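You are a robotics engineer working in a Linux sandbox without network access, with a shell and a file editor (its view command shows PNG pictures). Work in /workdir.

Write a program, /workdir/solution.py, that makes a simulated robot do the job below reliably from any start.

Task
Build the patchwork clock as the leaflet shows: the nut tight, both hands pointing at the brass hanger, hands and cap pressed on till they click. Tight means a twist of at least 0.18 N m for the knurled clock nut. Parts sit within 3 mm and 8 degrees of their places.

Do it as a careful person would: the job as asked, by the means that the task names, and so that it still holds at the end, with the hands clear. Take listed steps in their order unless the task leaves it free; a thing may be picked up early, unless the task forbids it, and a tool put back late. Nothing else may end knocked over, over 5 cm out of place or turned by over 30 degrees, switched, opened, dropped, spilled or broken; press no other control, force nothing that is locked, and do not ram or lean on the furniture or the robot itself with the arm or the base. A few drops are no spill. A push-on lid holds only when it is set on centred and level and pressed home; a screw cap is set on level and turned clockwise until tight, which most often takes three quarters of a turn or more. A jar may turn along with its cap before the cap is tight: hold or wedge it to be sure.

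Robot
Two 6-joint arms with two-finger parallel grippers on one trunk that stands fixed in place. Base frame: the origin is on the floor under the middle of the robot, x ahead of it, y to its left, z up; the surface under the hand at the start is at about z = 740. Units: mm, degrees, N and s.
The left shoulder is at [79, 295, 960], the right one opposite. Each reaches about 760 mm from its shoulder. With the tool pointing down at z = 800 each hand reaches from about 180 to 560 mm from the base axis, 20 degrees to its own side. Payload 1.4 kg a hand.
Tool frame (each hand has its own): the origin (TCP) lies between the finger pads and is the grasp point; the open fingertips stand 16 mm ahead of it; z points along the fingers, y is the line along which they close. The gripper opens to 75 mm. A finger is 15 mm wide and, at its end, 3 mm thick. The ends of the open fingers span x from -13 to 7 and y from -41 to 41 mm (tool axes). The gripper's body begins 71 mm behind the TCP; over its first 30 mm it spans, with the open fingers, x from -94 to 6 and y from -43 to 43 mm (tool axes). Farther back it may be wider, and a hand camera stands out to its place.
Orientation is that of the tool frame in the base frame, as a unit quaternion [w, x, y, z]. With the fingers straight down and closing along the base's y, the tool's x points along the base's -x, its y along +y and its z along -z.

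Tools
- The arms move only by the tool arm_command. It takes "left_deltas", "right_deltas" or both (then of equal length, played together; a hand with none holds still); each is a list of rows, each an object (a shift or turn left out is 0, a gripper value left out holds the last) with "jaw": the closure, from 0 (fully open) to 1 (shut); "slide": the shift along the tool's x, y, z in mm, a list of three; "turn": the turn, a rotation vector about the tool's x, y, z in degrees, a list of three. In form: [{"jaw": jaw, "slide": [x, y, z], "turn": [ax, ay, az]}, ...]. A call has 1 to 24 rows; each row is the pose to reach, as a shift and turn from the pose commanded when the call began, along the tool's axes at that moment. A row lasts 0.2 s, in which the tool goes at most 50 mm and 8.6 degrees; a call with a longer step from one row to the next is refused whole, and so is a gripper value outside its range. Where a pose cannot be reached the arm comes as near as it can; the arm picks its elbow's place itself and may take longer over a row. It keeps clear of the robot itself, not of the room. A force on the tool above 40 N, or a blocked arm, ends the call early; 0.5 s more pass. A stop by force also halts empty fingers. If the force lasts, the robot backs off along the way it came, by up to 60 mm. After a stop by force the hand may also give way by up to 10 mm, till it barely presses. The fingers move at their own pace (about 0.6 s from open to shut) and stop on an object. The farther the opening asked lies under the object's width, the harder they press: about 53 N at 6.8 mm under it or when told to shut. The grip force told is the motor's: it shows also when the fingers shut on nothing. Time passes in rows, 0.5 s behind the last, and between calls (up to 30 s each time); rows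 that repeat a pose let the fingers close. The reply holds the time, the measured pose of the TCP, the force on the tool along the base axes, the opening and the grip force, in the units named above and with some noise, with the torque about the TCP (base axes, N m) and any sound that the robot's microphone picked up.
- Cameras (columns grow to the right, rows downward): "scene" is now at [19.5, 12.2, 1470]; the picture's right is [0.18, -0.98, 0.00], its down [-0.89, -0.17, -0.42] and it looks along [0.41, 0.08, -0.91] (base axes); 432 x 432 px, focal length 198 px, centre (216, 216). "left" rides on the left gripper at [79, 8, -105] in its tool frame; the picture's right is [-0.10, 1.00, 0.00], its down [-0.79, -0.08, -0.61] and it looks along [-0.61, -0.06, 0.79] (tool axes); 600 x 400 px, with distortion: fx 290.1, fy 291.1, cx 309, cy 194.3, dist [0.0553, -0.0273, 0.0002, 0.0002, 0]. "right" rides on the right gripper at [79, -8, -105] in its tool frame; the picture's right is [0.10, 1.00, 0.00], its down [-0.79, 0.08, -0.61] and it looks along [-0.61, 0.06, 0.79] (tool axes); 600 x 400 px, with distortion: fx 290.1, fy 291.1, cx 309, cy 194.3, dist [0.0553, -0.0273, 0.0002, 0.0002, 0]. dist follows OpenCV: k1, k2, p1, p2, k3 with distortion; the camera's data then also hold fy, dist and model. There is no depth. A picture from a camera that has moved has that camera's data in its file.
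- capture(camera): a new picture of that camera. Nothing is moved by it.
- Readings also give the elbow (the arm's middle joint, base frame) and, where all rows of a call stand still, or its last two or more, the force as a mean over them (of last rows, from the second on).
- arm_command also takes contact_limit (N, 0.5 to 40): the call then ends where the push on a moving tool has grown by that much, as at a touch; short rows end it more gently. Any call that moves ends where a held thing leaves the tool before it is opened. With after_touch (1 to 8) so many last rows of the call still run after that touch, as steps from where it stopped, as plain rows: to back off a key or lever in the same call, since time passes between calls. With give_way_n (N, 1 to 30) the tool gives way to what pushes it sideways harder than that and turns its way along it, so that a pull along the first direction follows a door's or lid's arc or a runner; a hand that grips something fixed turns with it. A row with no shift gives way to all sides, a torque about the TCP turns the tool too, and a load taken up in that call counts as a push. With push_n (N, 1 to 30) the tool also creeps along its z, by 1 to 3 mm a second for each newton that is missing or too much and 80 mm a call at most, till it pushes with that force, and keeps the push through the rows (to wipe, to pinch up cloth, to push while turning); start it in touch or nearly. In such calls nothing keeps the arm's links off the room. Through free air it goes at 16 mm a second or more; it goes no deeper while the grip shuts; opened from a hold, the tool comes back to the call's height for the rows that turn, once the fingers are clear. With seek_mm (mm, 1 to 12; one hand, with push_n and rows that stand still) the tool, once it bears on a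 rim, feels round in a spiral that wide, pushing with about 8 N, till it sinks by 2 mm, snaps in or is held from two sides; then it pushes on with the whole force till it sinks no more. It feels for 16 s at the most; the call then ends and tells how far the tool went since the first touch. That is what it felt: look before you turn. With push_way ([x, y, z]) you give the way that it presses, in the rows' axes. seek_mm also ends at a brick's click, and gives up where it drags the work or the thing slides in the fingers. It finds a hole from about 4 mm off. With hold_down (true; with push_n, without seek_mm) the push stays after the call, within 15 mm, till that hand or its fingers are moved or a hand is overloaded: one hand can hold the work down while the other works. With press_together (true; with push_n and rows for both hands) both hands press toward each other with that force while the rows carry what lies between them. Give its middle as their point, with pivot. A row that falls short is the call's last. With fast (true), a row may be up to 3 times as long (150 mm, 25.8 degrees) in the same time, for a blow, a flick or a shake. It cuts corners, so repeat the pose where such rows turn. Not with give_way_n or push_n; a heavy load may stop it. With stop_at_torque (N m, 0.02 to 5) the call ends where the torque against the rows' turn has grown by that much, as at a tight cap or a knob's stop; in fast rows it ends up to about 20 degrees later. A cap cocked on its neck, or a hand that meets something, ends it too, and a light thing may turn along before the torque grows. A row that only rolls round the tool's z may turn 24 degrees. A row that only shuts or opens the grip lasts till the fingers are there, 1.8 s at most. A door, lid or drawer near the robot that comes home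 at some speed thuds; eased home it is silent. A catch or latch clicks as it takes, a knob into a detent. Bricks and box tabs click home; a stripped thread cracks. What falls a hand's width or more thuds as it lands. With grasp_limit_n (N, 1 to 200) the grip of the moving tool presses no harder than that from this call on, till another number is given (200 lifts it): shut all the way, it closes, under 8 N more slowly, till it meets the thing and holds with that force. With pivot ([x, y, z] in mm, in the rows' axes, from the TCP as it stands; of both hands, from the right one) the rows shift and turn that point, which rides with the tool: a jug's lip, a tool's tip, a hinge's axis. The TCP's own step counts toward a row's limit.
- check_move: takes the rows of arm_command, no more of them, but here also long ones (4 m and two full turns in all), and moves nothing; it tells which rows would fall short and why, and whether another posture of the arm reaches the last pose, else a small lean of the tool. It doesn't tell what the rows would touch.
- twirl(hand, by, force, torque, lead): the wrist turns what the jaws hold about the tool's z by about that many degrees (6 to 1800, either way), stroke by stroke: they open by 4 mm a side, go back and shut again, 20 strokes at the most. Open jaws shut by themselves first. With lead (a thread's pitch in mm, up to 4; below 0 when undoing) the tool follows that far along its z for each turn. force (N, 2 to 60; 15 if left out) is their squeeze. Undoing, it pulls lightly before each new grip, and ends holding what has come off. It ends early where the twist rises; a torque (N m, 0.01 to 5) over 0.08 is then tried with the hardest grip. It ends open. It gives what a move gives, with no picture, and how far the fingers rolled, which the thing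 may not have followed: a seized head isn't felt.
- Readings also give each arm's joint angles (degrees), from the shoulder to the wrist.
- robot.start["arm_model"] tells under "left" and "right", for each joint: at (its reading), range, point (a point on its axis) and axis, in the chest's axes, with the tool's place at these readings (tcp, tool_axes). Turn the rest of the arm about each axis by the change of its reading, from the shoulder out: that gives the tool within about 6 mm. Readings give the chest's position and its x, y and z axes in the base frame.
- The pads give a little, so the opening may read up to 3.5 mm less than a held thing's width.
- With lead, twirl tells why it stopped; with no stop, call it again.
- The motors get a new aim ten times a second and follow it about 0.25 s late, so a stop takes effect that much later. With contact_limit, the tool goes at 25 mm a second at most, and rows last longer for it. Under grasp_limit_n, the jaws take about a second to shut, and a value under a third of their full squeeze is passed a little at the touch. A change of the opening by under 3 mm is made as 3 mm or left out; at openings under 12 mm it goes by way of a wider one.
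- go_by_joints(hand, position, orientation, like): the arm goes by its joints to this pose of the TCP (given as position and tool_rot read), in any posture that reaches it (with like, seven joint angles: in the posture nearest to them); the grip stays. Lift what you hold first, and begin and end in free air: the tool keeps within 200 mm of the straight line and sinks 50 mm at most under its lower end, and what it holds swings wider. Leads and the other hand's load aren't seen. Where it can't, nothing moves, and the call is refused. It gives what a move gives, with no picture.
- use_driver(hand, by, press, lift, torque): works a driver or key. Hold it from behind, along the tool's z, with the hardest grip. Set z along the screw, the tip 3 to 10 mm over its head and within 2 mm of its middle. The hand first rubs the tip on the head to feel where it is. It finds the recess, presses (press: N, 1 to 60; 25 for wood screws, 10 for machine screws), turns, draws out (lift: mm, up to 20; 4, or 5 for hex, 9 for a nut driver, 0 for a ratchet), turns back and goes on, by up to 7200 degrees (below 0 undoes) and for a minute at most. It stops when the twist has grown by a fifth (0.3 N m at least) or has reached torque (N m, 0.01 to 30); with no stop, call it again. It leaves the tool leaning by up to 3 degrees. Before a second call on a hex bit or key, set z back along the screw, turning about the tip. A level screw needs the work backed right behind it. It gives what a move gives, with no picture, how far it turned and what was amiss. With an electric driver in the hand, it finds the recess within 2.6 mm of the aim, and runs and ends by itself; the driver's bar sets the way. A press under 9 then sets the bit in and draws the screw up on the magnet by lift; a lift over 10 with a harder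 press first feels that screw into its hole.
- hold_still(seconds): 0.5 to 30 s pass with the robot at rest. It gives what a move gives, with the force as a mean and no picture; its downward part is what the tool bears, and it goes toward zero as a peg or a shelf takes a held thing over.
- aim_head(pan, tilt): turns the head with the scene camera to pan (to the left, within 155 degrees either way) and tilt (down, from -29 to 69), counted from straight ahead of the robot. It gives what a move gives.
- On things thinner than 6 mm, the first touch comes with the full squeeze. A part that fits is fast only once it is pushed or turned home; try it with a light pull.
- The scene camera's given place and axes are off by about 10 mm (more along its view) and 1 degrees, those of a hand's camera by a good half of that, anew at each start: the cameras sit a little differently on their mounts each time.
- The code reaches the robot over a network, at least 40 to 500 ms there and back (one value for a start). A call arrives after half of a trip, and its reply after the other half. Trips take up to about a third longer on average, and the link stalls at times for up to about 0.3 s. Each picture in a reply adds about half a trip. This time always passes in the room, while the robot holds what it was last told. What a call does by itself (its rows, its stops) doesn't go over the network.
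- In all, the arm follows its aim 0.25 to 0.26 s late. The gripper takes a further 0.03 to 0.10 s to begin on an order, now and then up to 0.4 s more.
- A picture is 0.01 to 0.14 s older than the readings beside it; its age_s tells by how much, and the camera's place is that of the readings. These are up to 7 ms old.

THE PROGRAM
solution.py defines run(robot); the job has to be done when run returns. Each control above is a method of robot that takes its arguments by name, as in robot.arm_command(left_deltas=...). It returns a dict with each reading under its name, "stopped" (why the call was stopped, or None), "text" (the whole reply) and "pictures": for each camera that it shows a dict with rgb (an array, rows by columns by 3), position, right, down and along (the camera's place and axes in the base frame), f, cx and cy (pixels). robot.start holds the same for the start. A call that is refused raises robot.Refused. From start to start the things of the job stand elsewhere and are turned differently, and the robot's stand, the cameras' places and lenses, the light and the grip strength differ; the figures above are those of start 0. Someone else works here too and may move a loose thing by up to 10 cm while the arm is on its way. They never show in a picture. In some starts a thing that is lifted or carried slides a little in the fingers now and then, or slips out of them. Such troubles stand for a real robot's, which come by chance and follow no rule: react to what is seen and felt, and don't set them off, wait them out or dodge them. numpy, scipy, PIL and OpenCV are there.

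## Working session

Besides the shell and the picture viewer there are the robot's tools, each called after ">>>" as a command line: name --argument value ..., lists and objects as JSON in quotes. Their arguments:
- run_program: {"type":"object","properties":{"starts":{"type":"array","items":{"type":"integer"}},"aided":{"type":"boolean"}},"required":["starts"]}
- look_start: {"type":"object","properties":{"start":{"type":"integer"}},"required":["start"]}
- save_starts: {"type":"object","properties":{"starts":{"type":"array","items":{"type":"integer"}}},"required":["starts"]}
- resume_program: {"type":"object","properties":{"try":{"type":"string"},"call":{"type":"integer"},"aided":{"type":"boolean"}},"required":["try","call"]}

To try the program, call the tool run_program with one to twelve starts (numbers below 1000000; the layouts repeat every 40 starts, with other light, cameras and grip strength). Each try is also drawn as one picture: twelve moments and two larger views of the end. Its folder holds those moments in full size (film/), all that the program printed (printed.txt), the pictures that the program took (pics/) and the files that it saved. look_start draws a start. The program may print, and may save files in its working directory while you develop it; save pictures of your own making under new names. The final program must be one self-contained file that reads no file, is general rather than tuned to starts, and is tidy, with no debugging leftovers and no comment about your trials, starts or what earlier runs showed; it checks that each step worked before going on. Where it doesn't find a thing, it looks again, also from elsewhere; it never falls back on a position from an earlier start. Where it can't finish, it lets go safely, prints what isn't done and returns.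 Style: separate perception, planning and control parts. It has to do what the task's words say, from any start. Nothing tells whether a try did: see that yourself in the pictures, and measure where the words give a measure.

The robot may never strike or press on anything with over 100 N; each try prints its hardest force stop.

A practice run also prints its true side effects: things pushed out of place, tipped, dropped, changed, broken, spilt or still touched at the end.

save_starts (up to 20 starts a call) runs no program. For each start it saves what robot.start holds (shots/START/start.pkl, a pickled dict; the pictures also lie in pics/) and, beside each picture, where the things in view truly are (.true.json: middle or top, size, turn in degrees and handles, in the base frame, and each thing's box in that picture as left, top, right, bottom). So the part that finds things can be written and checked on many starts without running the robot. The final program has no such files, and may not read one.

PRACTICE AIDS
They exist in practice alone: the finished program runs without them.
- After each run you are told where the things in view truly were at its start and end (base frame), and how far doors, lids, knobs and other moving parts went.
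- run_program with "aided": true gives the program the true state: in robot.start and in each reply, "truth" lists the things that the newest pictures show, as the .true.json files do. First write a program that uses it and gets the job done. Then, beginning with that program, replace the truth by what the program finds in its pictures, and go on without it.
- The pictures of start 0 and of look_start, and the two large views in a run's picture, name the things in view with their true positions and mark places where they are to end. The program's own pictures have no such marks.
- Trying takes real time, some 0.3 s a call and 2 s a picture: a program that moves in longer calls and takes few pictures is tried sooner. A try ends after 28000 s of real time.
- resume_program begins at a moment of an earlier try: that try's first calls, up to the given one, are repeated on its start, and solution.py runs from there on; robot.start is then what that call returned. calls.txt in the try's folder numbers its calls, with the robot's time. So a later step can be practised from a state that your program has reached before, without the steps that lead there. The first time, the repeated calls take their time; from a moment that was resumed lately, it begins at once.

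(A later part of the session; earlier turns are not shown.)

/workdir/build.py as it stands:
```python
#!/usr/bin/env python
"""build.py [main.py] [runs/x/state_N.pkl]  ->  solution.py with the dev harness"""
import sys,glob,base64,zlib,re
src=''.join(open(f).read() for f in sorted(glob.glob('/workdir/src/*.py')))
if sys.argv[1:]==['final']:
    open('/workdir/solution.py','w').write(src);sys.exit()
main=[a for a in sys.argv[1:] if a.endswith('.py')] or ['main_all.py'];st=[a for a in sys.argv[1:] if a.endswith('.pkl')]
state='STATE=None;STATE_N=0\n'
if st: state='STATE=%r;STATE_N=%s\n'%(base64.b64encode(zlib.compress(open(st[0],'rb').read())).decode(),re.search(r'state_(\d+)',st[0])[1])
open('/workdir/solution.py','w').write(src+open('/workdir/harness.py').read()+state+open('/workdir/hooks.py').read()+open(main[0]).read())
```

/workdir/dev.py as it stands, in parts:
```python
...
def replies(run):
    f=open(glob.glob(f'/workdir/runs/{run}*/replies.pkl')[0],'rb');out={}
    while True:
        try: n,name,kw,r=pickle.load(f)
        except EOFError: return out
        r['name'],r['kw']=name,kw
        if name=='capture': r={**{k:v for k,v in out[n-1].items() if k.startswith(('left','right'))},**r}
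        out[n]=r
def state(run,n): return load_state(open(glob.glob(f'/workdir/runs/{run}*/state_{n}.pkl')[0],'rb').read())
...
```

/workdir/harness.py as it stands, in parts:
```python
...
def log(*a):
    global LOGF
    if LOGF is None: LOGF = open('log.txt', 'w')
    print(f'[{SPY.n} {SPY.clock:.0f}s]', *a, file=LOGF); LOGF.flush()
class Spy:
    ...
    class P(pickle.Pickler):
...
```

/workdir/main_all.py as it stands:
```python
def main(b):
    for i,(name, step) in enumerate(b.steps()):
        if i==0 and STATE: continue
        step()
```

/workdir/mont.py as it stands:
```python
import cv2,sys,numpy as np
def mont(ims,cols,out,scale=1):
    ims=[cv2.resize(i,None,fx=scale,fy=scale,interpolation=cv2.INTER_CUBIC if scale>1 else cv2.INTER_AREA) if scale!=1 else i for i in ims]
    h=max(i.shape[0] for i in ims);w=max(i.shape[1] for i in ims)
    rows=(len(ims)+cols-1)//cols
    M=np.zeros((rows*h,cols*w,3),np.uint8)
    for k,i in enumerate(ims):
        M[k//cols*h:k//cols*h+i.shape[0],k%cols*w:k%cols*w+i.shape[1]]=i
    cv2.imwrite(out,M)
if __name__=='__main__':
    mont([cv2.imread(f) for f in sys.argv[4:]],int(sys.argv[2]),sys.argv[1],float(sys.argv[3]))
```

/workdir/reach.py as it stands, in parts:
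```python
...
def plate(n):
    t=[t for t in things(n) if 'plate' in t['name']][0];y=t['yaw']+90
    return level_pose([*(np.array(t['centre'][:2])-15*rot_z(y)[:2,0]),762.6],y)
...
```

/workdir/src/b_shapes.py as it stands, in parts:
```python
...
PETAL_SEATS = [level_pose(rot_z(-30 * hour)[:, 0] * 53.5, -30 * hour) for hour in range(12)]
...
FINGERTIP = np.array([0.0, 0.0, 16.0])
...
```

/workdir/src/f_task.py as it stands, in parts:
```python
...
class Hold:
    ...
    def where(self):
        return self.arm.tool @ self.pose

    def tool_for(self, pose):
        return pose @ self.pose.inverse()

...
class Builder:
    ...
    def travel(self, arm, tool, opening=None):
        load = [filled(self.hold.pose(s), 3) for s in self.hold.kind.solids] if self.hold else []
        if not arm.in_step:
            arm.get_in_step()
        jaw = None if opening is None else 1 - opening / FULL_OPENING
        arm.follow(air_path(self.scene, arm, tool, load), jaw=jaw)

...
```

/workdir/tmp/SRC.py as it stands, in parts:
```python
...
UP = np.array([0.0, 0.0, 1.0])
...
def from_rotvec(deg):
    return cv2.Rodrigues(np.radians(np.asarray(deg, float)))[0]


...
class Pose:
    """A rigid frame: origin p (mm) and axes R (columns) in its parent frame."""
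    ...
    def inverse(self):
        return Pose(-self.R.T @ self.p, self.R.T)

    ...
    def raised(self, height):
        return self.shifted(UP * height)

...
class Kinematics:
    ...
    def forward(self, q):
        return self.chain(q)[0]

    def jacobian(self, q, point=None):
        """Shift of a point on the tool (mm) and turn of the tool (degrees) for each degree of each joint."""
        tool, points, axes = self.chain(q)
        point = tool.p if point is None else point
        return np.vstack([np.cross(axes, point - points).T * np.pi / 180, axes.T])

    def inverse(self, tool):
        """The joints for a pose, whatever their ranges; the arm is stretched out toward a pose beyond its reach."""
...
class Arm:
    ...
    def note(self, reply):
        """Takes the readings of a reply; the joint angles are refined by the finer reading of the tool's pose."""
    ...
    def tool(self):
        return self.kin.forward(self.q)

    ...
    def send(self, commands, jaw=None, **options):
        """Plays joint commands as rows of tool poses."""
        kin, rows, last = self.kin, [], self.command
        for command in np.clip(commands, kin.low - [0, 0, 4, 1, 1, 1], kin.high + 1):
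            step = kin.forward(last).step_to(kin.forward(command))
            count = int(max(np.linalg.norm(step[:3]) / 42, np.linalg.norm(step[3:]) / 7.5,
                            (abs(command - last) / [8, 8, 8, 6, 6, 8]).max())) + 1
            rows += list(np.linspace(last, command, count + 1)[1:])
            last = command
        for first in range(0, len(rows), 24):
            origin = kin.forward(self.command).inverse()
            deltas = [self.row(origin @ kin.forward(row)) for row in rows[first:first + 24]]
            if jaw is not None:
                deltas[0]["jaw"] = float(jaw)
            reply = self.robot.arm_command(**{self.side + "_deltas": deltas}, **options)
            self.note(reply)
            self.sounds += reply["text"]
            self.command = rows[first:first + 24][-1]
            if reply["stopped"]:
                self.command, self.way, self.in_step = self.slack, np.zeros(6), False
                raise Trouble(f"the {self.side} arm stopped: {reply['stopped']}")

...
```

```bash
cd /workdir && cat > t15.py <<'EOF'
from dev import *
R=replies('017');b=state('017',138);arm=b.hold.arm;kin=arm.kin
cmd=kin.forward(arm.command)
print(arm.lag,arm.step_lag)
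for n in range(139,215):
    r=R[n]
    if r['name']!='arm_command': continue
    rows=r['kw'][arm.side+'_deltas']
    qs=[kin.inverse(cmd@Pose(x['slide'],from_rotvec(x['turn']))) for x in rows]
    x=rows[-1];cmd=cmd@Pose(x['slide'],from_rotvec(x['turn']))
    before=arm.reading.copy();arm.note(r)
    print(n,len(rows),'back',qs[min(1,len(qs)-1)]-before,'cmd',qs[-1]-[13,30,-30,70,0,0]*np.array([0]),'lag',qs[-1]-arm.reading)
print(kin.jacobian(arm.q,arm.tool(FINGERTIP))[:3])
EOF
python t15.py
```

```text
[[ 0.03  0.04 -0.38  0.13 -0.12 -0.01]
 [ 0.31  1.01  0.71  0.58  0.66  0.46]] [[-0.09  0.01 -0.29  0.05 -0.05  0.12]
 [ 0.21  0.97  0.42  0.51  0.68  0.53]]
139 24 back [-0.08 -1.12 -1.    2.66 -0.08 -0.  ] cmd [-28.15  37.52  -4.13  47.44 -19.86  57.48] lag [-0.17  1.39  0.34 -0.87 -0.68  0.69]
140 7 back [-0.17  2.61  2.16 -3.87 -0.68  0.69] cmd [-28.15  40.12  -0.73  42.97 -19.86  57.48] lag [-0.14  0.97  0.28 -0.49 -0.64  0.38]
142 8 back [-0.14  1.35  0.74 -1.96 -0.64  0.38] cmd [-27.56  41.52   0.87  40.   -19.86  57.48] lag [ 0.18  1.33  0.09  0.03 -0.64  0.38]
144 6 back [ 0.18  1.52  0.67 -1.39  0.82 -1.1 ] cmd [-27.44  42.01   1.73  37.71 -20.06  57.52] lag [ 0.31  1.34  0.28 -0.25 -0.94  0.82]
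145 6 back [ 0.31  1.34 -1.34  1.62  0.73 -0.7 ] cmd [-27.35  42.17   1.79  37.81 -20.15  57.59] lag [ 0.35  1.33  0.32 -0.4  -0.69  0.79]
146 6 back [ 0.35 -1.21 -1.37  1.38  1.06 -0.8 ] cmd [-27.29  42.25   1.84  37.8  -20.09  57.63] lag [ 0.38  1.06  0.35 -0.38 -0.69  0.66]
147 6 back [-0.32 -1.56 -1.39  1.41  1.01 -0.96] cmd [-27.24  42.18   1.89  37.8  -20.06  57.58] lag [ 0.41  0.96  0.13 -0.17 -0.88  0.6 ]
149 6 back [ 0.41 -1.7  -1.63  1.74  1.01 -1.09] cmd [-27.17  41.97   1.84  38.01 -19.91  57.43] lag [ 0.46  0.75 -0.15  0.24 -0.73  0.59]
150 6 back [-0.34 -1.71 -1.86  1.93  1.01 -0.95] cmd [-27.12  41.83   1.68  38.24 -19.87  57.39] lag [ 0.51  0.62 -0.23  0.33 -0.75  0.59]
151 6 back [-0.33 -1.7  -1.77  1.79  0.95 -0.91] cmd [-27.07  41.69   1.55  38.41 -19.87  57.38] lag [ 0.54  0.5  -0.23  0.22 -0.77  0.58]
152 6 back [-0.34 -1.68 -1.65  1.51  0.93 -0.9 ] cmd [-27.03  41.56   1.48  38.46 -19.87  57.36] lag [ 0.5   0.34 -0.24  0.16 -0.65  0.57]
153 6 back [-0.42 -1.71 -1.59  1.4   1.05 -0.9 ] cmd [-27.03  41.42   1.43  38.46 -19.82  57.35] lag [ 0.51  0.23 -0.26  0.08 -0.61  0.62]
154 6 back [-0.42 -1.68 -1.56  1.33  1.04 -0.83] cmd [-27.02  41.29   1.4   38.43 -19.78  57.37] lag [ 0.52  0.09 -0.28  0.03 -0.57  0.67]
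155 6 back [-0.42 -1.69 -1.55  1.31  1.03 -0.8 ] cmd [-27.01  41.16   1.37  38.38 -19.73  57.4 ] lag [ 0.49 -0.03 -0.31  0.   -0.52  0.59]
156 6 back [-0.45 -1.67 -1.55  1.33  1.04 -0.91] cmd [-27.02  41.03   1.35  38.35 -19.69  57.38] lag [ 0.48 -0.09 -0.35  0.07 -0.52  0.67]
158 4 back [ 0.48  0.51 -0.35  0.07 -0.52  0.67] cmd [-27.02  41.63   1.35  38.35 -19.69  57.38] lag [ 0.45  0.45 -0.33  0.07 -0.51  0.6 ]
160 6 back [-0.47 -1.87 -1.26  1.12  1.07 -1.14] cmd [-27.02  40.74   1.59  38.04 -19.59  57.15] lag [ 0.44 -0.39 -0.09 -0.22 -0.43  0.56]
162 4 back [ 0.44  0.22 -0.09 -0.22 -0.43  0.56] cmd [-27.02  41.36   1.59  38.04 -19.59  57.15] lag [ 0.42  0.17 -0.07 -0.23 -0.36  0.52]
164 6 back [-0.59 -1.77 -1.43  1.22  1.16 -1.11] cmd [-27.13  40.65   1.52  38.01 -19.49  57.  ] lag [ 0.29 -0.44 -0.22 -0.01 -0.29  0.63]
165 6 back [-0.61 -1.67 -1.49  1.46  1.14 -0.85] cmd [-27.21  40.52   1.52  38.04 -19.4   57.01] lag [ 0.24 -0.56 -0.2  -0.17 -0.29  0.51]
166 6 back [-0.58 -1.67 -1.48  1.29  1.05 -0.98] cmd [-27.27  40.4    1.52  37.98 -19.35  56.96] lag [ 0.22 -0.66 -0.22 -0.18 -0.35  0.55]
167 6 back [-0.53 -1.65 -1.5   1.33  0.94 -0.89] cmd [-27.32  40.28   1.52  37.95 -19.35  56.95] lag [ 0.19 -0.74 -0.22 -0.28 -0.35  0.53]
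168 6 back [-0.53 -1.61 -1.49  1.26  0.94 -0.89] cmd [-27.36  40.19   1.52  37.88 -19.35  56.94] lag [ 0.23 -0.85 -0.21 -0.32 -0.36  0.62]
169 6 back [-0.44 -1.62 -1.49  1.28  0.93 -0.8 ] cmd [-27.36  40.08   1.52  37.83 -19.36  56.97] lag [ 0.22 -0.9  -0.19 -0.09 -0.45  0.76]
170 6 back [-0.45 -1.56 -1.47  1.57  0.85 -0.69] cmd [-27.37  40.01   1.53  37.9  -19.4   57.05] lag [ 0.15 -0.99 -0.18 -0.32 -0.5   0.77]
171 6 back [-0.51 -1.58 -1.47  1.27  0.84 -0.76] cmd [-27.41  39.92   1.53  37.84 -19.44  57.1 ] lag [ 0.18 -1.   -0.2  -0.57 -0.63  0.8 ]
173 6 back [-0.64 -1.53 -1.61  1.26  0.83 -0.71] cmd [-27.6   39.84   1.41  37.88 -19.45  57.21] lag [ 0.05 -1.07 -0.28 -0.72 -0.62  0.64]
174 6 back [-0.57 -1.52 -1.57  1.08  0.84 -0.98] cmd [-27.67  39.78   1.38  37.73 -19.49  57.16] lag [ 0.07 -1.11 -0.29 -0.68 -0.66  0.67]
175 6 back [-0.49 -1.51 -1.55  1.27  0.84 -0.9 ] cmd [-27.69  39.73   1.35  37.67 -19.53  57.15] lag [ 0.07 -1.14 -0.32 -0.33 -0.72  0.63]
176 6 back [-0.46 -1.48 -1.55  1.67  0.82 -0.92] cmd [-27.7   39.69   1.32  37.79 -19.58  57.13] lag [ 0.01 -1.13 -0.41 -0.33 -0.77  0.74]
177 6 back [-0.51 -1.43 -1.61  1.56  0.83 -0.79] cmd [-27.74  39.67   1.27  37.85 -19.63  57.16] lag [ 0.05 -1.1  -0.44 -0.15 -0.84  0.66]
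178 6 back [-0.44 -1.38 -1.59  1.67  0.8  -0.91] cmd [-27.74  39.67   1.22  37.97 -19.69  57.14] lag [ 0.08 -1.14 -0.49 -0.52 -0.98  0.74]
179 6 back [-0.41 -1.43 -1.58  1.18  0.73 -0.81] cmd [-27.73  39.66   1.18  37.87 -19.78  57.17] lag [ 0.01 -1.13 -0.42 -0.95 -0.69  0.61]
180 6 back [-0.48 -1.4  -1.47  0.85  1.11 -0.96] cmd [-27.75  39.65   1.19  37.65 -19.7   57.13] lag [-0.02 -1.12 -0.41 -0.58 -0.71  0.54]
182 6 back [-0.59 -1.35 -1.51  1.43  1.01 -1.1 ] cmd [-27.87  39.69   1.15  37.65 -19.67  56.97] lag [-0.07 -1.07 -0.42 -0.97 -0.86  0.57]
183 6 back [-0.51 -1.34 -1.49  1.03  0.83 -0.91] cmd [-27.91  39.71   1.15  37.48 -19.72  56.95] lag [-0.09 -1.04 -0.38 -0.93 -0.65  0.45]
184 6 back [-0.5  -1.33 -1.45  1.24  1.09 -1.01] cmd [-27.94  39.74   1.17  37.41 -19.65  56.89] lag [-0.07 -0.96 -0.41 -0.25 -0.87  0.6 ]
185 6 back [-0.45 -1.28 -1.49  1.99  0.79 -0.8 ] cmd [-27.94  39.79   1.17  37.63 -19.72  56.92] lag [-0.08 -0.92 -0.35 -0.79 -0.72  0.6 ]
186 6 back [-0.45 -1.29 -1.43  1.24  1.01 -0.83] cmd [-27.95  39.83   1.19  37.56 -19.68  56.94] lag [-0.04 -0.88 -0.29 -0.84 -0.88  0.63]
188 6 back [-0.46 -1.22 -1.43  1.26  0.64 -0.72] cmd [-27.99  39.95   1.2   37.49 -19.91  57.06] lag [-0.12 -0.76 -0.27 -0.51 -0.73  0.56]
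189 6 back [-0.5  -1.22 -1.42  1.65  1.02 -0.91] cmd [-28.02  40.02   1.23  37.6  -19.87  57.04] lag [-0.16 -0.65 -0.22 -0.57 -0.65  0.53]
190 6 back [-0.5  -1.19 -1.4   1.49  1.06 -0.93] cmd [-28.05  40.11   1.27  37.64 -19.82  57.02] lag [-0.11 -0.52 -0.24  0.05 -0.73  0.5 ]
191 6 back [-0.42 -1.15 -1.45  2.06  0.93 -0.92] cmd [-28.05  40.22   1.29  37.87 -19.82  56.99] lag [-0.09 -0.45 -0.18 -0.61 -0.78  0.58]
192 6 back [-0.41 -1.18 -1.41  1.19  0.88 -0.82] cmd [-28.04  40.32   1.32  37.77 -19.85  57.01] lag [-0.07 -0.29 -0.19 -0.34 -0.83  0.57]
193 6 back [-0.4  -1.13 -1.46  1.55  0.85 -0.86] cmd [-28.02  40.44   1.34  37.83 -19.88  57.02] lag [-0.05 -0.21 -0.17 -0.61 -0.69  0.57]
194 6 back [-0.39 -1.16 -1.45  1.22  1.03 -0.87] cmd [-28.    40.54   1.35  37.75 -19.84  57.02] lag [-0.06 -0.11 -0.13 -0.83 -0.64  0.48]
195 6 back [-0.42 -1.16 -1.43  1.08  1.04 -0.95] cmd [-28.    40.64   1.38  37.6  -19.8   56.98] lag [-0.08 -0.01 -0.1  -0.98 -0.6   0.37]
197 5 back [-0.08  0.8  -0.1  -0.98 -0.6   0.37] cmd [-28.    41.86   1.38  37.6  -19.8   56.98] lag [ 0.02  1.15 -0.11 -0.27 -0.65  0.48]
199 6 back [ 0.02 -1.21 -1.27  1.67  0.97 -0.91] cmd [-27.83  40.75   1.57  37.33 -19.77  56.92] lag [ 0.11  0.06  0.11 -0.73 -0.75  0.59]
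200 6 back [ 0.11 -1.2  -1.25  1.47  0.84 -0.74] cmd [-27.75  40.84   1.68  37.36 -19.81  56.98] lag [ 0.19  0.2   0.2  -0.56 -0.91  0.66]
201 6 back [ 0.19 -1.15 -1.26  1.62  0.72 -0.73] cmd [-27.67  40.95   1.79  37.46 -19.9   57.05] lag [ 0.12  0.25  0.25 -0.37 -0.8   0.43]
202 6 back [-0.4  -1.2  -1.32  1.71  0.93 -1.02] cmd [-27.66  41.04   1.86  37.59 -19.91  56.98] lag [ 0.22  0.33  0.28 -0.47 -0.91  0.67]
203 6 back [-0.32 -1.21 -1.36  1.47  0.82 -0.71] cmd [-27.61  41.12   1.92  37.62 -19.96  57.05] lag [ 0.28  0.43  0.32 -0.21 -0.95  0.78]
204 6 back [ 0.28 -1.2  -1.38  1.7   0.84 -0.68] cmd [-27.55  41.2    1.97  37.76 -20.01  57.14] lag [ 0.15  0.5   0.36 -0.44 -0.62  0.4 ]
205 6 back [-0.5  -1.22 -1.38  1.34  1.21 -1.14] cmd [-27.58  41.28   2.02  37.73 -19.88  57.01] lag [ 0.2   0.57  0.41 -0.76 -0.76  0.53]
206 6 back [-0.42 -1.22 -1.38  1.05  0.94 -0.89] cmd [-27.57  41.36   2.06  37.57 -19.88  57.  ] lag [ 0.16  0.63  0.42 -0.74 -0.79  0.6 ]
208 6 back [ 0.37 -1.2  -1.51  1.4   0.85 -0.62] cmd [-27.27  41.47   2.    37.65 -19.95  57.22] lag [ 0.39  0.7   0.37 -0.68 -0.76  0.64]
209 6 back [ 0.39 -1.23 -1.5   1.37  0.96 -0.8 ] cmd [-27.17  41.54   2.    37.64 -19.94  57.26] lag [ 0.45  0.73  0.38 -0.77 -0.78  0.58]
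210 6 back [ 0.45 -1.27 -1.49  1.3   0.93 -0.88] cmd [-27.09  41.6    2.    37.59 -19.95  57.25] lag [ 0.52  0.82  0.31 -0.62 -0.89  0.55]
211 6 back [ 0.52 -1.24 -1.56  1.5   0.82 -0.91] cmd [-27.02  41.66   1.97  37.63 -20.    57.23] lag [ 0.4   0.87  0.3  -0.75 -0.9   0.54]
212 6 back [-0.46 -1.26 -1.53  1.32  0.87 -0.9 ] cmd [-27.03  41.72   1.95  37.59 -20.03  57.22] lag [ 0.41  0.93  0.24 -0.61 -1.02  0.61]
213 6 back [-0.44 -1.26 -1.57  1.5   0.77 -0.82] cmd [-27.03  41.78   1.91  37.63 -20.11  57.24] lag [ 0.44  0.97  0.19 -0.37 -1.09  0.71]
214 6 back [-0.41 -1.28 -1.59  1.69  0.78 -0.74] cmd [-27.02  41.83   1.86  37.76 -20.18  57.3 ] lag [ 0.38  1.01  0.17 -0.52 -0.82  0.71]
[[ 3.83 -2.79 -5.86 -4.01  1.55  0.77]
 [ 6.65  1.46  3.08  2.1   2.84  0.02]
 [-0.   -7.32 -4.29 -0.42 -0.3   0.  ]]
```

```bash
cd /workdir && cat > main1.py <<'EOF'
def main(b):
    hold=b.hold;arm=hold.arm;seat=PETAL_SEATS[0]
    b.travel(arm, hold.tool_for((b.scene.plate@seat).raised(24)))
    base=arm.reading.copy()
    sg=np.array([0,0,0,-1,-1,1.])
    fr=arm.FRICTION
    slack=arm.slack
    for name,back,ramp in (('step0.4',0.4,1),('step0.8',0.8,1),('ramp0.5x3',0.5,3),('step0.2',0.2,1)):
        out=[]
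        for i in range(8):
            goal=slack+sg*fr+[0,0,0,0.1*(i%3),-0.1*(i%2),0]
            away=goal-sg*(back+2*fr)
            arm.send([away]*2+list(np.linspace(away,goal,ramp+1)[1:])+[goal]*2)
            out.append(goal-arm.reading)
        out=np.array(out);log(name,'\n',out,'\nsd',out.std(0))
    # relax wrist, and move J2 down and up: do the others stay?
    for i in range(4):
        r0=arm.reading.copy();c=arm.slack;c[1]+=1.1
        arm.send([arm.slack,c,c+[0,.3,0,0,0,0],c+[0,.6,0,0,0,0],c+[0,.6,0,0,0,0]]);log('down',arm.reading-r0)
        r0=arm.reading.copy();c=arm.slack;c[1]-=1.1
        arm.send([arm.slack,c,c-[0,.3,0,0,0,0],c-[0,.6,0,0,0,0],c-[0,.6,0,0,0,0]]);log('up',arm.reading-r0)
EOF
./build.py main1.py runs/017_start7/state_138.pkl
```

```text
(no output)
```

>>> resume_program --try "017_start7" --call 138 --aided true

```text
start 7: the program ran to its end; ended at 377 s after 42 calls; force stops 0; side effects: dp petal is still touched; picture: runs/018_start7/film.png
truly, at the start (base frame, mm): clock back plate middle [395.0, 75.0, 777.0], turned -90.0 degrees; red fabric petal middle [364.0, 242.0, 746.0], turned 121.0 degrees; yellow fabric petal middle [265.0, 241.0, 746.0], turned 11.0 degrees; green fabric petal middle [308.0, -185.0, 746.0], turned -2.0 degrees; blue fabric petal middle [214.0, 539.0, 746.0], turned -158.0 degrees; purple fabric petal middle [196.0, 109.0, 746.0], turned 51.0 degrees; pink fabric petal middle [557.0, -175.0, 746.0], turned 39.0 degrees; red fabric petal middle [211.0, 321.0, 746.0], turned -95.0 degrees; yellow fabric petal middle [456.0, -434.0, 746.0], turned -57.0 degrees; green fabric petal middle [435.0, 480.0, 746.0], turned 29.0 degrees; blue fabric petal middle [291.0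, -73.0, 746.0], turned -45.0 degrees; purple fabric petal middle [575.0, -289.0, 746.0], turned 53.0 degrees; pink fabric petal middle [255.0, 430.0, 746.0], turned -141.0 degrees; centre medallion middle [413.0, 385.0, 744.0], turned -135.0 degrees; knurled clock nut middle [319.0, 345.0, 744.0], turned -4.0 degrees; short hour hand middle [230.0, -236.0, 743.0], turned -57.0 degrees
truly, at the end (base frame, mm): clock back plate middle [395.0, 75.0, 777.0], turned -90.0 degrees; red fabric petal middle [326.0, 75.0, 770.0], turned 90.0 degrees; yellow fabric petal middle [265.0, 241.0, 746.0], turned 11.0 degrees; green fabric petal middle [308.0, -185.0, 746.0], turned -2.0 degrees; blue fabric petal middle [214.0, 539.0, 746.0], turned -158.0 degrees; purple fabric petal middle [196.0, 109.0, 746.0], turned 51.0 degrees; pink fabric petal middle [557.0, -175.0, 746.0], turned 39.0 degrees; red fabric petal middle [431.0, 74.0, 787.0], turned -90.0 degrees; yellow fabric petal middle [456.0, -434.0, 746.0], turned -57.0 degrees; blue fabric petal middle [291.0, -73.0, 746.0], turned -45.0 degrees; purple fabric petal middle [575.0, -289.0, 746.0], turned 53.0 degrees; knurled clock nut middle [319.0, 345.0, 744.0], turned -4.0 degrees; short hour hand middle [230.0, -236.0, 743.0], turned -57.0 degrees; long minute hand middle [311.0, -327.0, 743.0], turned 115.0 degrees; clock shaft cap middle [348.0, -253.0, 745.0], turned 38.0 degrees; clock leaflet middle [697.0, 212.0, 873.0], turned -90.0 degrees
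calls 180 clock 377.1 cpu 0
```

```bash
cd /workdir && cat runs/018*/log.txt
```

```text
[140 305s]   travel miss left [ 0.14 -1.42  0.94 -0.22 -0.04 -0.05]
[148 319s] step0.4 
 [[ 0.02  0.07 -0.33 -0.74 -0.86  0.51]
 [ 0.02  0.07 -0.31 -0.62 -0.84  0.52]
 [ 0.02  0.07 -0.33 -0.72 -0.86  0.56]
 [ 0.05  0.06 -0.31 -0.81 -0.93  0.52]
 [ 0.09  0.07 -0.32 -0.72 -0.98  0.72]
 [ 0.08  0.09 -0.32 -0.43 -0.96  0.83]
 [ 0.07  0.07 -0.31 -1.   -0.89  0.76]
 [ 0.03  0.07 -0.29 -0.9  -0.95  0.69]] 
sd [0.03 0.01 0.01 0.16 0.05 0.12]
[156 333s] step0.8 
 [[ 0.02  0.1  -0.28 -0.5  -0.85  0.44]
 [ 0.07  0.08 -0.29 -0.6  -1.01  0.75]
 [ 0.07  0.09 -0.31 -0.22 -0.78  0.71]
 [ 0.02  0.08 -0.28 -0.6  -0.67  0.81]
 [ 0.01  0.08 -0.31 -1.01 -0.74  0.49]
 [ 0.03  0.1  -0.3  -0.61 -1.02  0.83]
 [ 0.06  0.11 -0.29 -0.64 -0.96  0.54]
 [-0.01  0.11 -0.29 -0.72 -0.79  0.76]] 
sd [0.03 0.01 0.01 0.2  0.12 0.14]
[164 350s] ramp0.5x3 
 [[ 0.12  0.12 -0.29 -0.63 -0.95  0.84]
 [ 0.08  0.09 -0.24 -0.67 -0.97  0.73]
 [ 0.06  0.09 -0.24 -0.65 -0.88  0.71]
 [ 0.05  0.08 -0.22 -0.95 -0.86  0.53]
 [ 0.03  0.09 -0.2  -1.03 -0.77  0.5 ]
 [ 0.04  0.09 -0.2  -0.92 -0.93  0.76]
 [ 0.02  0.08 -0.18 -1.08 -0.87  0.5 ]
 [ 0.02  0.09 -0.2  -0.42 -0.86  0.82]] 
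sd [0.03 0.01 0.03 0.22 0.06 0.13]
[172 363s] step0.2 
 [[ 0.07  0.08 -0.22 -0.82 -0.76  0.6 ]
 [-0.04  0.07 -0.22 -0.73 -0.74  0.41]
 [ 0.08  0.06 -0.18 -0.8  -0.83  0.65]
 [ 0.02  0.07 -0.18 -0.9  -0.85  0.48]
 [ 0.09  0.11 -0.2  -0.64 -0.8   0.61]
 [-0.01  0.09 -0.15 -0.57 -0.83  0.43]
 [ 0.02  0.08 -0.14 -0.83 -0.66  0.56]
 [ 0.06  0.09 -0.14 -0.76 -0.76  0.6 ]] 
sd [0.04 0.01 0.03 0.1  0.06 0.09]
[173 365s] down [ 0.06  0.08  0.03 -0.03  0.06 -0.03]
[174 367s] up [-0.   -0.14 -0.01  0.01  0.02  0.02]
[175 368s] down [-0.04  0.66 -0.07  0.08  0.02  0.  ]
[176 370s] up [-0.   -0.12 -0.    0.01 -0.01 -0.01]
[177 372s] down [-0.    0.64  0.01 -0.02  0.02  0.01]
[178 374s] up [ 0.02 -0.13 -0.05 -0.   -0.02 -0.04]
[179 375s] down [-0.04  0.42  0.04 -0.01  0.01  0.02]
[180 377s] up [-0.04 -0.16  0.01  0.   -0.01  0.01]
[180 377s] CHECKPOINT 180 end
```

```bash
cd /workdir && cat > main1.py <<'EOF'
def main(b):
    hold=b.hold;arm=hold.arm;seat=PETAL_SEATS[0]
    b.travel(arm, hold.tool_for((b.scene.plate@seat).raised(24)))
    fr=arm.FRICTION
    slack=arm.slack;arm.send([slack]*2)
    pt=hold.pose.p;P=arm.tool(pt)-UP*3
    for sg in (np.array([1,1,1,0,0,0.]),np.array([-1,1,-1,0,0,0.])):
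      for name,back in (('a',[.25,.4,.4]),('b',[.25,.4,.4]),('c',[.25,.4,.4])):
        out=[];back=np.r_[back,0,0,0]
        for i in range(7):
            mid=slack.copy();mid[3:]=arm.slack[3:]
            goal=mid+sg*fr
            away=goal-sg*(back+2*fr)
            rest=goal-sg*fr
            rows={'a':[away,away,goal,goal,goal],'b':[away+sg*(back+.1),away,away,goal-sg*(back+.15),goal,goal,rest],'c':[away+sg*(back+.1),away,away,goal-sg*(back+.15),goal-sg*back/2,goal,goal,goal,rest]}[name]
            r0=arm.reading.copy()
            arm.send(rows)
            here=arm.tool(pt);way=arm.kin.jacobian(arm.q,here)[:3,1];land=here+way*(P[2]-here[2])/way[2]-P
            out.append(np.r_[(goal-arm.reading)[:3],(arm.reading-r0)[3:],land[:2],here[2]-P[2]])
        out=np.array(out);log(name,sg,'\n',out,'\nsd',out[1:].std(0))
EOF
./build.py main1.py runs/017_start7/state_138.pkl
```

```text
(no output)
```

>>> resume_program --try "017_start7" --call 138 --aided false

```text
start 7: the program ran to its end; ended at 396 s after 45 calls; force stops 0; side effects: dp petal is still touched; picture: runs/019_start7/film.png
truly, at the start (base frame, mm): clock back plate middle [395.0, 75.0, 777.0], turned -90.0 degrees; red fabric petal middle [364.0, 242.0, 746.0], turned 121.0 degrees; yellow fabric petal middle [265.0, 241.0, 746.0], turned 11.0 degrees; green fabric petal middle [308.0, -185.0, 746.0], turned -2.0 degrees; blue fabric petal middle [214.0, 539.0, 746.0], turned -158.0 degrees; purple fabric petal middle [196.0, 109.0, 746.0], turned 51.0 degrees; pink fabric petal middle [557.0, -175.0, 746.0], turned 39.0 degrees; red fabric petal middle [211.0, 321.0, 746.0], turned -95.0 degrees; yellow fabric petal middle [456.0, -434.0, 746.0], turned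 -57.0 degrees; green fabric petal middle [435.0, 480.0, 746.0], turned 29.0 degrees; blue fabric petal middle [291.0, -73.0, 746.0], turned -45.0 degrees; purple fabric petal middle [575.0, -289.0, 746.0], turned 53.0 degrees; pink fabric petal middle [255.0, 430.0, 746.0], turned -141.0 degrees; centre medallion middle [413.0, 385.0, 744.0], turned -135.0 degrees; knurled clock nut middle [319.0, 345.0, 744.0], turned -4.0 degrees; short hour hand middle [230.0, -236.0, 743.0], turned -57.0 degrees
truly, at the end (base frame, mm): clock back plate middle [395.0, 75.0, 777.0], turned -90.0 degrees; red fabric petal middle [326.0, 75.0, 770.0], turned 90.0 degrees; yellow fabric petal middle [265.0, 241.0, 746.0], turned 11.0 degrees; green fabric petal middle [308.0, -185.0, 746.0], turned -2.0 degrees; blue fabric petal middle [214.0, 539.0, 746.0], turned -158.0 degrees; purple fabric petal middle [196.0, 109.0, 746.0], turned 51.0 degrees; pink fabric petal middle [557.0, -175.0, 746.0], turned 39.0 degrees; red fabric petal middle [433.0, 72.0, 796.0], turned -90.0 degrees; yellow fabric petal middle [456.0, -434.0, 746.0], turned -57.0 degrees; blue fabric petal middle [291.0, -73.0, 746.0], turned -45.0 degrees; purple fabric petal middle [575.0, -289.0, 746.0], turned 53.0 degrees; centre medallion middle [413.0, 385.0, 744.0], turned -135.0 degrees; knurled clock nut middle [319.0, 345.0, 744.0], turned -4.0 degrees; short hour hand middle [230.0, -236.0, 743.0], turned -57.0 degrees; long minute hand middle [311.0, -327.0, 743.0], turned 115.0 degrees; clock shaft cap middle [348.0, -253.0, 745.0], turned 38.0 degrees
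calls 183 clock 395.4 cpu 0
```

```bash
cd /workdir && cat runs/019*/log.txt
```

```text
[140 305s]   travel miss left [ 0.55 -1.85  1.57 -0.25 -0.19 -0.03]
[148 318s] a [1. 1. 1. 0. 0. 0.] 
 [[ 0.42  1.13  0.72  0.01  0.04  0.01 -0.26  0.05  3.4 ]
 [ 0.42  1.11  0.68 -0.02 -0.01 -0.02 -0.3   0.1   3.15]
 [ 0.39  1.1   0.22  0.   -0.01 -0.02 -2.17  1.31  1.05]
 [ 0.36  1.12  0.3   0.02  0.01  0.07 -1.71  1.39  1.54]
 [ 0.35  1.13  0.33 -0.   -0.   -0.   -1.6   1.34  1.73]
 [ 0.36  1.12  0.32 -0.   -0.   -0.   -1.66  1.32  1.64]
 [ 0.36  1.11  0.39  0.   -0.01 -0.   -1.38  1.13  1.87]] 
sd [0.02 0.01 0.15 0.01 0.01 0.03 0.57 0.46 0.64]
[155 333s] b [1. 1. 1. 0. 0. 0.] 
 [[ 0.58  1.14  0.4   0.01 -0.   -0.02 -2.25 -0.33  2.14]
 [ 0.59  1.16  0.33 -0.03 -0.   -0.   -2.5  -0.34  1.95]
 [ 0.54  1.15  0.64  0.01 -0.02 -0.04 -1.12 -0.75  3.27]
 [ 0.55  1.15  0.61  0.01  0.01  0.03 -1.26 -0.7   3.17]
 [ 0.57  1.18  0.7   0.01  0.04 -0.01 -0.96 -0.86  3.73]
 [ 0.53  1.15  1.02 -0.   -0.04 -0.04  0.46 -1.43  4.93]
 [ 0.48  1.14  1.   -0.   -0.01  0.02  0.55 -1.14  4.74]] 
sd [0.03 0.01 0.24 0.01 0.02 0.03 1.05 0.34 1.01]
[162 351s] c [1. 1. 1. 0. 0. 0.] 
 [[ 0.57  1.15  0.44 -0.   -0.01  0.03 -2.12 -0.48  2.42]
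 [ 0.54  1.12  0.43  0.08  0.05 -0.04 -2.31  0.02  2.05]
 [ 0.56  1.16  0.52  0.03 -0.01  0.05 -2.08 -0.23  2.73]
 [ 0.58  1.14  0.6  -0.01 -0.02 -0.01 -1.81 -0.6   2.97]
 [ 0.58  1.13  0.35 -0.01 -0.02 -0.02 -2.88 -0.11  1.81]
 [ 0.51  1.13  0.11  0.   -0.01  0.01 -3.65  0.85  0.78]
 [ 0.53  1.13  0.32  0.01  0.02 -0.02 -2.83  0.34  1.7 ]] 
sd [0.02 0.01 0.16 0.03 0.03 0.03 0.61 0.46 0.71]
[169 363s] a [-1.  1. -1.  0.  0.  0.] 
 [[-0.15  1.12 -1.08 -0.03  0.01 -0.   -1.93 -1.19  2.9 ]
 [-0.12  1.12 -1.37  0.01 -0.   -0.05 -3.32 -0.69  1.63]
 [-0.13  1.1  -1.29  0.03  0.   -0.   -3.08 -0.76  1.83]
 [-0.14  1.1  -1.1  -0.    0.01  0.05 -2.17 -1.12  2.68]
 [-0.13  1.08 -1.14  0.   -0.    0.   -2.34 -1.08  2.4 ]
 [-0.12  1.06 -0.99  0.02  0.   -0.07 -1.9  -1.42  2.82]
 [-0.11  1.09 -1.01 -0.01 -0.   -0.   -1.97 -1.47  2.98]] 
sd [0.01 0.02 0.14 0.01 0.   0.04 0.54 0.3  0.5 ]
[176 378s] b [-1.  1. -1.  0.  0.  0.] 
 [[-0.24  1.1  -0.98 -0.02 -0.02  0.07 -1.24 -0.82  3.2 ]
 [-0.21  1.1  -0.98  0.   -0.01 -0.01 -1.42 -1.    3.2 ]
 [-0.25  1.09 -0.97  0.06  0.01  0.02 -1.44 -0.63  3.13]
 [-0.22  1.1  -0.98  0.01 -0.01 -0.01 -1.63 -0.8   3.21]
 [-0.25  1.1  -0.98  0.03 -0.01  0.04 -1.61 -0.55  3.17]
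 [-0.27  1.09 -0.95  0.06 -0.01 -0.05 -1.74 -0.38  3.2 ]
 [-0.26  1.1  -0.98  0.01  0.01  0.06 -1.88 -0.27  3.09]] 
sd [0.02 0.01 0.01 0.02 0.01 0.04 0.16 0.25 0.04]
[183 395s] c [-1.  1. -1.  0.  0.  0.] 
 [[-0.33  1.09 -0.98 -0.   -0.02 -0.04 -1.67  0.1   3.09]
 [-0.35  1.09 -0.98  0.    0.01  0.01 -1.57  0.28  3.09]
 [-0.25  1.09 -0.99 -0.01  0.01  0.03 -1.95 -0.37  3.  ]
 [-0.24  1.09 -1.    0.01 -0.   -0.   -2.03 -0.38  3.  ]
 [-0.28  1.11 -1.07 -0.03  0.04 -0.04 -2.06  0.04  2.8 ]
 [-0.28  1.12 -1.06  0.    0.    0.   -2.    0.05  2.9 ]
 [-0.25  1.11 -1.06  0.02  0.01  0.05 -2.13 -0.06  2.87]] 
sd [0.04 0.01 0.04 0.02 0.01 0.03 0.18 0.24 0.1 ]
[183 395s] CHECKPOINT 183 end
```

```bash
cd /workdir && cat > main1.py <<'EOF'
def main(b):
    hold=b.hold;arm=hold.arm;seat=PETAL_SEATS[0]
    b.travel(arm, hold.tool_for((b.scene.plate@seat).raised(24)))
    fr=arm.FRICTION
    slack=arm.slack;arm.send([slack]*2)
    pt=hold.pose.p;P=arm.tool(pt)-UP*3
    for sg in (np.array([1,1,1,0,0,0.]),np.array([-1,1,-1,0,0,0.])):
      for name,back in (('a',[.3,.7,.7]),('a',[.3,1.1,1.0]),('d',[.3,.8,.8]),('e',[.3,.8,.8])):
        out=[];back=np.r_[back,0,0,0]
        for i in range(6):
            mid=slack.copy();mid[3:]=arm.slack[3:]
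            goal=mid+sg*fr
            away=goal-sg*(back+2*fr)
            rest=goal-sg*fr
            def mix(*js): c=away.copy();c[list(js)]=goal[list(js)];return c
            rows={'a':[away,away,goal,goal,goal],'d':[away,goal,goal,goal],'e':[away,away,mix(2),mix(2,1),goal,goal,goal]}[name]
            r0=arm.reading.copy()
            arm.send(rows)
            here=arm.tool(pt);way=arm.kin.jacobian(arm.q,here)[:3,1];land=here+way*(P[2]-here[2])/way[2]-P
            out.append(np.r_[(goal-arm.reading)[:3],(arm.reading-r0)[3:],land[:2],here[2]-P[2]])
        out=np.array(out);log(name,back,sg,'\n',out,'\nsd',out[1:].std(0))
EOF
./build.py main1.py runs/017_start7/state_138.pkl
```

```text
(no output)
```

>>> resume_program --try "017_start7" --call 138 --aided false

```text
start 7: the program ran to its end; ended at 393 s after 51 calls; force stops 0; side effects: dp petal is still touched; picture: runs/020_start7/film.png
truly, at the start (base frame, mm): clock back plate middle [395.0, 75.0, 777.0], turned -90.0 degrees; red fabric petal middle [364.0, 242.0, 746.0], turned 121.0 degrees; yellow fabric petal middle [265.0, 241.0, 746.0], turned 11.0 degrees; green fabric petal middle [308.0, -185.0, 746.0], turned -2.0 degrees; blue fabric petal middle [214.0, 539.0, 746.0], turned -158.0 degrees; purple fabric petal middle [196.0, 109.0, 746.0], turned 51.0 degrees; pink fabric petal middle [557.0, -175.0, 746.0], turned 39.0 degrees; red fabric petal middle [211.0, 321.0, 746.0], turned -95.0 degrees; yellow fabric petal middle [456.0, -434.0, 746.0], turned -57.0 degrees; green fabric petal middle [435.0, 480.0, 746.0], turned 29.0 degrees; blue fabric petal middle [291.0, -73.0, 746.0], turned -45.0 degrees; purple fabric petal middle [575.0, -289.0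, 746.0], turned 53.0 degrees; pink fabric petal middle [255.0, 430.0, 746.0], turned -141.0 degrees; centre medallion middle [413.0, 385.0, 744.0], turned -135.0 degrees; knurled clock nut middle [319.0, 345.0, 744.0], turned -4.0 degrees; short hour hand middle [230.0, -236.0, 743.0], turned -57.0 degrees
truly, at the end (base frame, mm): clock back plate middle [395.0, 75.0, 777.0], turned -90.0 degrees; red fabric petal middle [326.0, 75.0, 770.0], turned 90.0 degrees; yellow fabric petal middle [265.0, 241.0, 746.0], turned 11.0 degrees; green fabric petal middle [308.0, -185.0, 746.0], turned -2.0 degrees; blue fabric petal middle [214.0, 539.0, 746.0], turned -158.0 degrees; purple fabric petal middle [196.0, 109.0, 746.0], turned 51.0 degrees; pink fabric petal middle [557.0, -175.0, 746.0], turned 39.0 degrees; red fabric petal middle [433.0, 74.0, 795.0], turned -89.0 degrees; yellow fabric petal middle [456.0, -434.0, 746.0], turned -57.0 degrees; blue fabric petal middle [291.0, -73.0, 746.0], turned -45.0 degrees; purple fabric petal middle [575.0, -289.0, 746.0], turned 53.0 degrees; centre medallion middle [413.0, 385.0, 744.0], turned -135.0 degrees; knurled clock nut middle [319.0, 345.0, 744.0], turned -4.0 degrees; short hour hand middle [230.0, -236.0, 743.0], turned -57.0 degrees; long minute hand middle [311.0, -327.0, 743.0], turned 115.0 degrees; clock shaft cap middle [348.0, -253.0, 745.0], turned 38.0 degrees
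calls 189 clock 393.1 cpu 0
```

```bash
cd /workdir && cat runs/020*/log.txt
```

```text
[140 305s]   travel miss left [-0.45 -0.71  0.39 -0.06  0.02  0.17]
[147 317s] a [0.3 0.7 0.7 0.  0.  0. ] [1. 1. 1. 0. 0. 0.] 
 [[ 0.39  1.16  0.12  0.03 -0.03 -0.02 -2.82  1.71  1.2 ]
 [ 0.41  1.18  0.66 -0.04  0.03  0.02 -0.34  0.38  3.71]
 [ 0.4   1.18  0.34  0.   -0.02 -0.01 -1.73  1.08  2.36]
 [ 0.39  1.18  0.7   0.05  0.02  0.01 -0.33  0.55  3.88]
 [ 0.38  1.19  0.07 -0.05 -0.03 -0.02 -2.86  1.82  1.19]
 [ 0.41  1.24  0.42 -0.01  0.03 -0.03 -1.42  0.93  3.12]] 
sd [0.01 0.02 0.23 0.04 0.03 0.02 0.95 0.5  0.99]
[153 329s] a [0.3 1.1 1.  0.  0.  0. ] [1. 1. 1. 0. 0. 0.] 
 [[ 0.41  1.22  0.5  -0.   -0.04  0.05 -1.1   0.6   3.36]
 [ 0.47  1.18  0.17 -0.    0.02 -0.09 -2.76  1.02  1.53]
 [ 0.46  0.98  0.36  0.01  0.    0.   -1.94  0.69  0.92]
 [ 0.51  1.16  0.64  0.   -0.03  0.04 -0.96 -0.36  3.52]
 [ 0.42  1.26  0.24  0.02  0.04  0.03 -2.29  1.32  2.45]
 [ 0.48  1.03  0.4  -0.01  0.01 -0.02 -1.83  0.51  1.48]] 
sd [0.03 0.1  0.16 0.01 0.02 0.04 0.59 0.57 0.91]
[159 338s] d [0.3 0.8 0.8 0.  0.  0. ] [1. 1. 1. 0. 0. 0.] 
 [[ 0.47  1.05  0.36 -0.04  0.    0.01 -1.79  0.63  1.48]
 [ 0.46  1.05  0.35  0.    0.    0.   -1.84  0.71  1.39]
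 [ 0.47  1.05  0.25 -0.    0.01  0.   -2.24  0.86  0.97]
 [ 0.46  1.02  0.27  0.02 -0.02  0.04 -2.2   0.92  0.86]
 [ 0.43  1.01  0.27 -0.01 -0.02  0.01 -2.06  0.96  0.78]
 [ 0.43  1.01  0.34  0.01  0.03 -0.03 -1.77  0.92  1.09]] 
sd [0.02 0.02 0.04 0.01 0.02 0.02 0.19 0.09 0.21]
[165 351s] e [0.3 0.8 0.8 0.  0.  0. ] [1. 1. 1. 0. 0. 0.] 
 [[ 0.47  1.34  0.47 -0.02  0.01 -0.01 -1.3   0.36  4.06]
 [ 0.48  1.35  0.04  0.01 -0.01  0.02 -3.16  1.27  2.29]
 [ 0.52  1.3   0.33  0.02 -0.02 -0.03 -2.23  0.34  3.14]
 [ 0.5   1.38  0.47  0.01 -0.02 -0.01 -1.6   0.11  4.4 ]
 [ 0.53  1.31  0.14 -0.02  0.03  0.02 -3.01  0.65  2.42]
 [ 0.49  1.42  0.43  0.03 -0.02 -0.07 -1.82  0.29  4.46]] 
sd [0.02 0.05 0.17 0.02 0.02 0.04 0.62 0.41 0.93]
[171 361s] a [0.3 0.7 0.7 0.  0.  0. ] [-1.  1. -1.  0.  0.  0.] 
 [[-0.12  1.42 -1.36 -0.01  0.02  0.   -2.83 -0.69  4.05]
 [-0.12  1.42 -1.37 -0.03 -0.01 -0.   -2.79 -0.8   4.08]
 [-0.12  1.39 -1.33  0.   -0.   -0.   -2.67 -0.92  4.02]
 [-0.11  1.39 -1.32 -0.01 -0.   -0.   -2.59 -1.    4.03]
 [-0.1   1.37 -1.27  0.04 -0.   -0.01 -2.57 -1.1   4.12]
 [-0.1   1.36 -1.25 -0.01 -0.   -0.   -2.49 -1.19  4.13]] 
sd [0.01 0.02 0.04 0.02 0.   0.   0.1  0.14 0.05]
[177 372s] a [0.3 1.1 1.  0.  0.  0. ] [-1.  1. -1.  0.  0.  0.] 
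 [[-0.1   1.38 -1.28  0.02 -0.    0.   -2.65 -1.11  4.12]
 [-0.11  1.4  -1.3  -0.01  0.    0.   -2.7  -0.99  4.19]
 [-0.09  1.47 -1.48  0.01  0.   -0.   -3.52 -0.71  3.91]
 [-0.08  1.42 -1.49 -0.1  -0.   -0.01 -3.21 -0.96  3.55]
 [-0.11  1.46 -1.58 -0.    0.01  0.02 -3.45 -0.52  3.42]
 [-0.19  1.12 -0.98 -0.01  0.02  0.01 -0.55 -1.31  3.59]] 
sd [0.04 0.13 0.21 0.04 0.01 0.01 1.11 0.27 0.28]
[183 380s] d [0.3 0.8 0.8 0.  0.  0. ] [-1.  1. -1.  0.  0.  0.] 
 [[-0.18  1.13 -0.98  0.   -0.   -0.   -0.58 -1.39  3.68]
 [-0.17  1.12 -0.97 -0.01 -0.   -0.   -0.56 -1.49  3.6 ]
 [-0.15  1.12 -0.97 -0.    0.02 -0.   -0.59 -1.54  3.6 ]
 [-0.15  1.12 -0.98  0.01 -0.   -0.   -0.67 -1.54  3.59]
 [-0.14  1.14 -1.03 -0.04 -0.   -0.   -0.78 -1.62  3.5 ]
 [-0.14  1.12 -1.03 -0.01  0.    0.   -0.76 -1.63  3.41]] 
sd [0.01 0.01 0.03 0.02 0.01 0.   0.09 0.05 0.07]
[189 393s] e [0.3 0.8 0.8 0.  0.  0. ] [-1.  1. -1.  0.  0.  0.] 
 [[-0.18  1.08 -1.04  0.07  0.01 -0.01 -0.91 -1.15  2.98]
 [-0.19  1.17 -1.04 -0.03 -0.06  0.03 -0.84 -1.29  3.74]
 [-0.21  1.21 -1.18  0.01  0.01 -0.05 -1.43 -0.81  3.37]
 [-0.19  1.27 -1.27  0.03  0.01  0.06 -1.95 -0.63  3.38]
 [-0.18  1.28 -1.07 -0.01  0.02 -0.01 -1.07 -1.09  4.32]
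 [-0.23  1.3  -1.34 -0.01 -0.    0.04 -1.95 -0.18  3.27]] 
sd [0.02 0.05 0.12 0.02 0.03 0.04 0.45 0.38 0.39]
[189 393s] CHECKPOINT 189 end
```

```bash
cd /workdir && cat > main1.py <<'EOF'
def main(b):
    hold=b.hold;arm=hold.arm;seat=PETAL_SEATS[0]
    b.travel(arm, hold.tool_for((b.scene.plate@seat).raised(26)))
    fr=arm.FRICTION;rng=np.random.default_rng(0)
    slack=arm.slack;arm.send([slack]*2)
    pt=hold.pose.p;P=arm.tool(pt)-UP*3
    for sg,back in (([1,1,1,0,0,0],[.3,.8,.8]),([-1,1,-1,0,0,0],[.3,.8,.8]),([1,1,1,0,0,0],[.3,1.2,1.2]),([-1,1,-1,0,0,0],[.3,1.2,1.2]),([1,1,1,0,0,0],[.2,.5,.5]),([1,1,1,-1,-1,1],[.3,.8,.8])):
        out=[];back=np.r_[back,.6,.6,.6];sg=np.array(sg,float)
        for i in range(9):
            mid=slack+rng.uniform(-1,1,6)*[.1,.25,.25,.2,.2,.2]
            mid=np.where(sg!=0,mid,arm.slack)
            goal=mid+sg*fr
            away=goal-sg*(back+2*fr)
            r0=arm.reading.copy()
            arm.send([away,goal,goal,goal])
            out.append(np.r_[(goal-arm.reading),(arm.reading-r0)[:3],(arm.kin.jacobian(arm.q,arm.tool(pt))@(goal-arm.reading))[:3]])
        out=np.array(out);log(back,sg,'\n',out,'\nsd',out[1:].std(0))
EOF
./build.py main1.py runs/017_start7/state_138.pkl
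```

```text
(no output)
```

>>> resume_program --try "017_start7" --call 138 --aided false

```text
start 7: the program ran to its end; ended at 392 s after 57 calls; force stops 0; side effects: dp petal is still touched; picture: runs/021_start7/film.png
truly, at the start (base frame, mm): clock back plate middle [395.0, 75.0, 777.0], turned -90.0 degrees; red fabric petal middle [364.0, 242.0, 746.0], turned 121.0 degrees; yellow fabric petal middle [265.0, 241.0, 746.0], turned 11.0 degrees; green fabric petal middle [308.0, -185.0, 746.0], turned -2.0 degrees; blue fabric petal middle [214.0, 539.0, 746.0], turned -158.0 degrees; purple fabric petal middle [196.0, 109.0, 746.0], turned 51.0 degrees; pink fabric petal middle [557.0, -175.0, 746.0], turned 39.0 degrees; red fabric petal middle [211.0, 321.0, 746.0], turned -95.0 degrees; yellow fabric petal middle [456.0, -434.0, 746.0], turned -57.0 degrees; green fabric petal middle [435.0, 480.0, 746.0], turned 29.0 degrees; blue fabric petal middle [291.0, -73.0, 746.0], turned -45.0 degrees; purple fabric petal middle [575.0, -289.0, 746.0], turned 53.0 degrees; pink fabric petal middle [255.0, 430.0, 746.0], turned -141.0 degrees; centre medallion middle [413.0, 385.0, 744.0], turned -135.0 degrees; knurled clock nut middle [319.0, 345.0, 744.0], turned -4.0 degrees; short hour hand middle [230.0, -236.0, 743.0], turned -57.0 degrees
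truly, at the end (base frame, mm): clock back plate middle [395.0, 75.0, 777.0], turned -90.0 degrees; red fabric petal middle [326.0, 75.0, 770.0], turned 90.0 degrees; yellow fabric petal middle [265.0, 241.0, 746.0], turned 11.0 degrees; green fabric petal middle [308.0, -185.0, 746.0], turned -2.0 degrees; blue fabric petal middle [214.0, 539.0, 746.0], turned -158.0 degrees; purple fabric petal middle [196.0, 109.0, 746.0], turned 51.0 degrees; pink fabric petal middle [557.0, -175.0, 746.0], turned 39.0 degrees; red fabric petal middle [432.0, 74.0, 794.0], turned -90.0 degrees; yellow fabric petal middle [456.0, -434.0, 746.0], turned -57.0 degrees; blue fabric petal middle [291.0, -73.0, 746.0], turned -45.0 degrees; purple fabric petal middle [575.0, -289.0, 746.0], turned 53.0 degrees; centre medallion middle [413.0, 385.0, 744.0], turned -135.0 degrees; knurled clock nut middle [319.0, 345.0, 744.0], turned -4.0 degrees; short hour hand middle [230.0, -236.0, 743.0], turned -57.0 degrees; long minute hand middle [311.0, -327.0, 743.0], turned 115.0 degrees; clock shaft cap middle [348.0, -253.0, 745.0], turned 38.0 degrees
calls 195 clock 391.4 cpu 0
```

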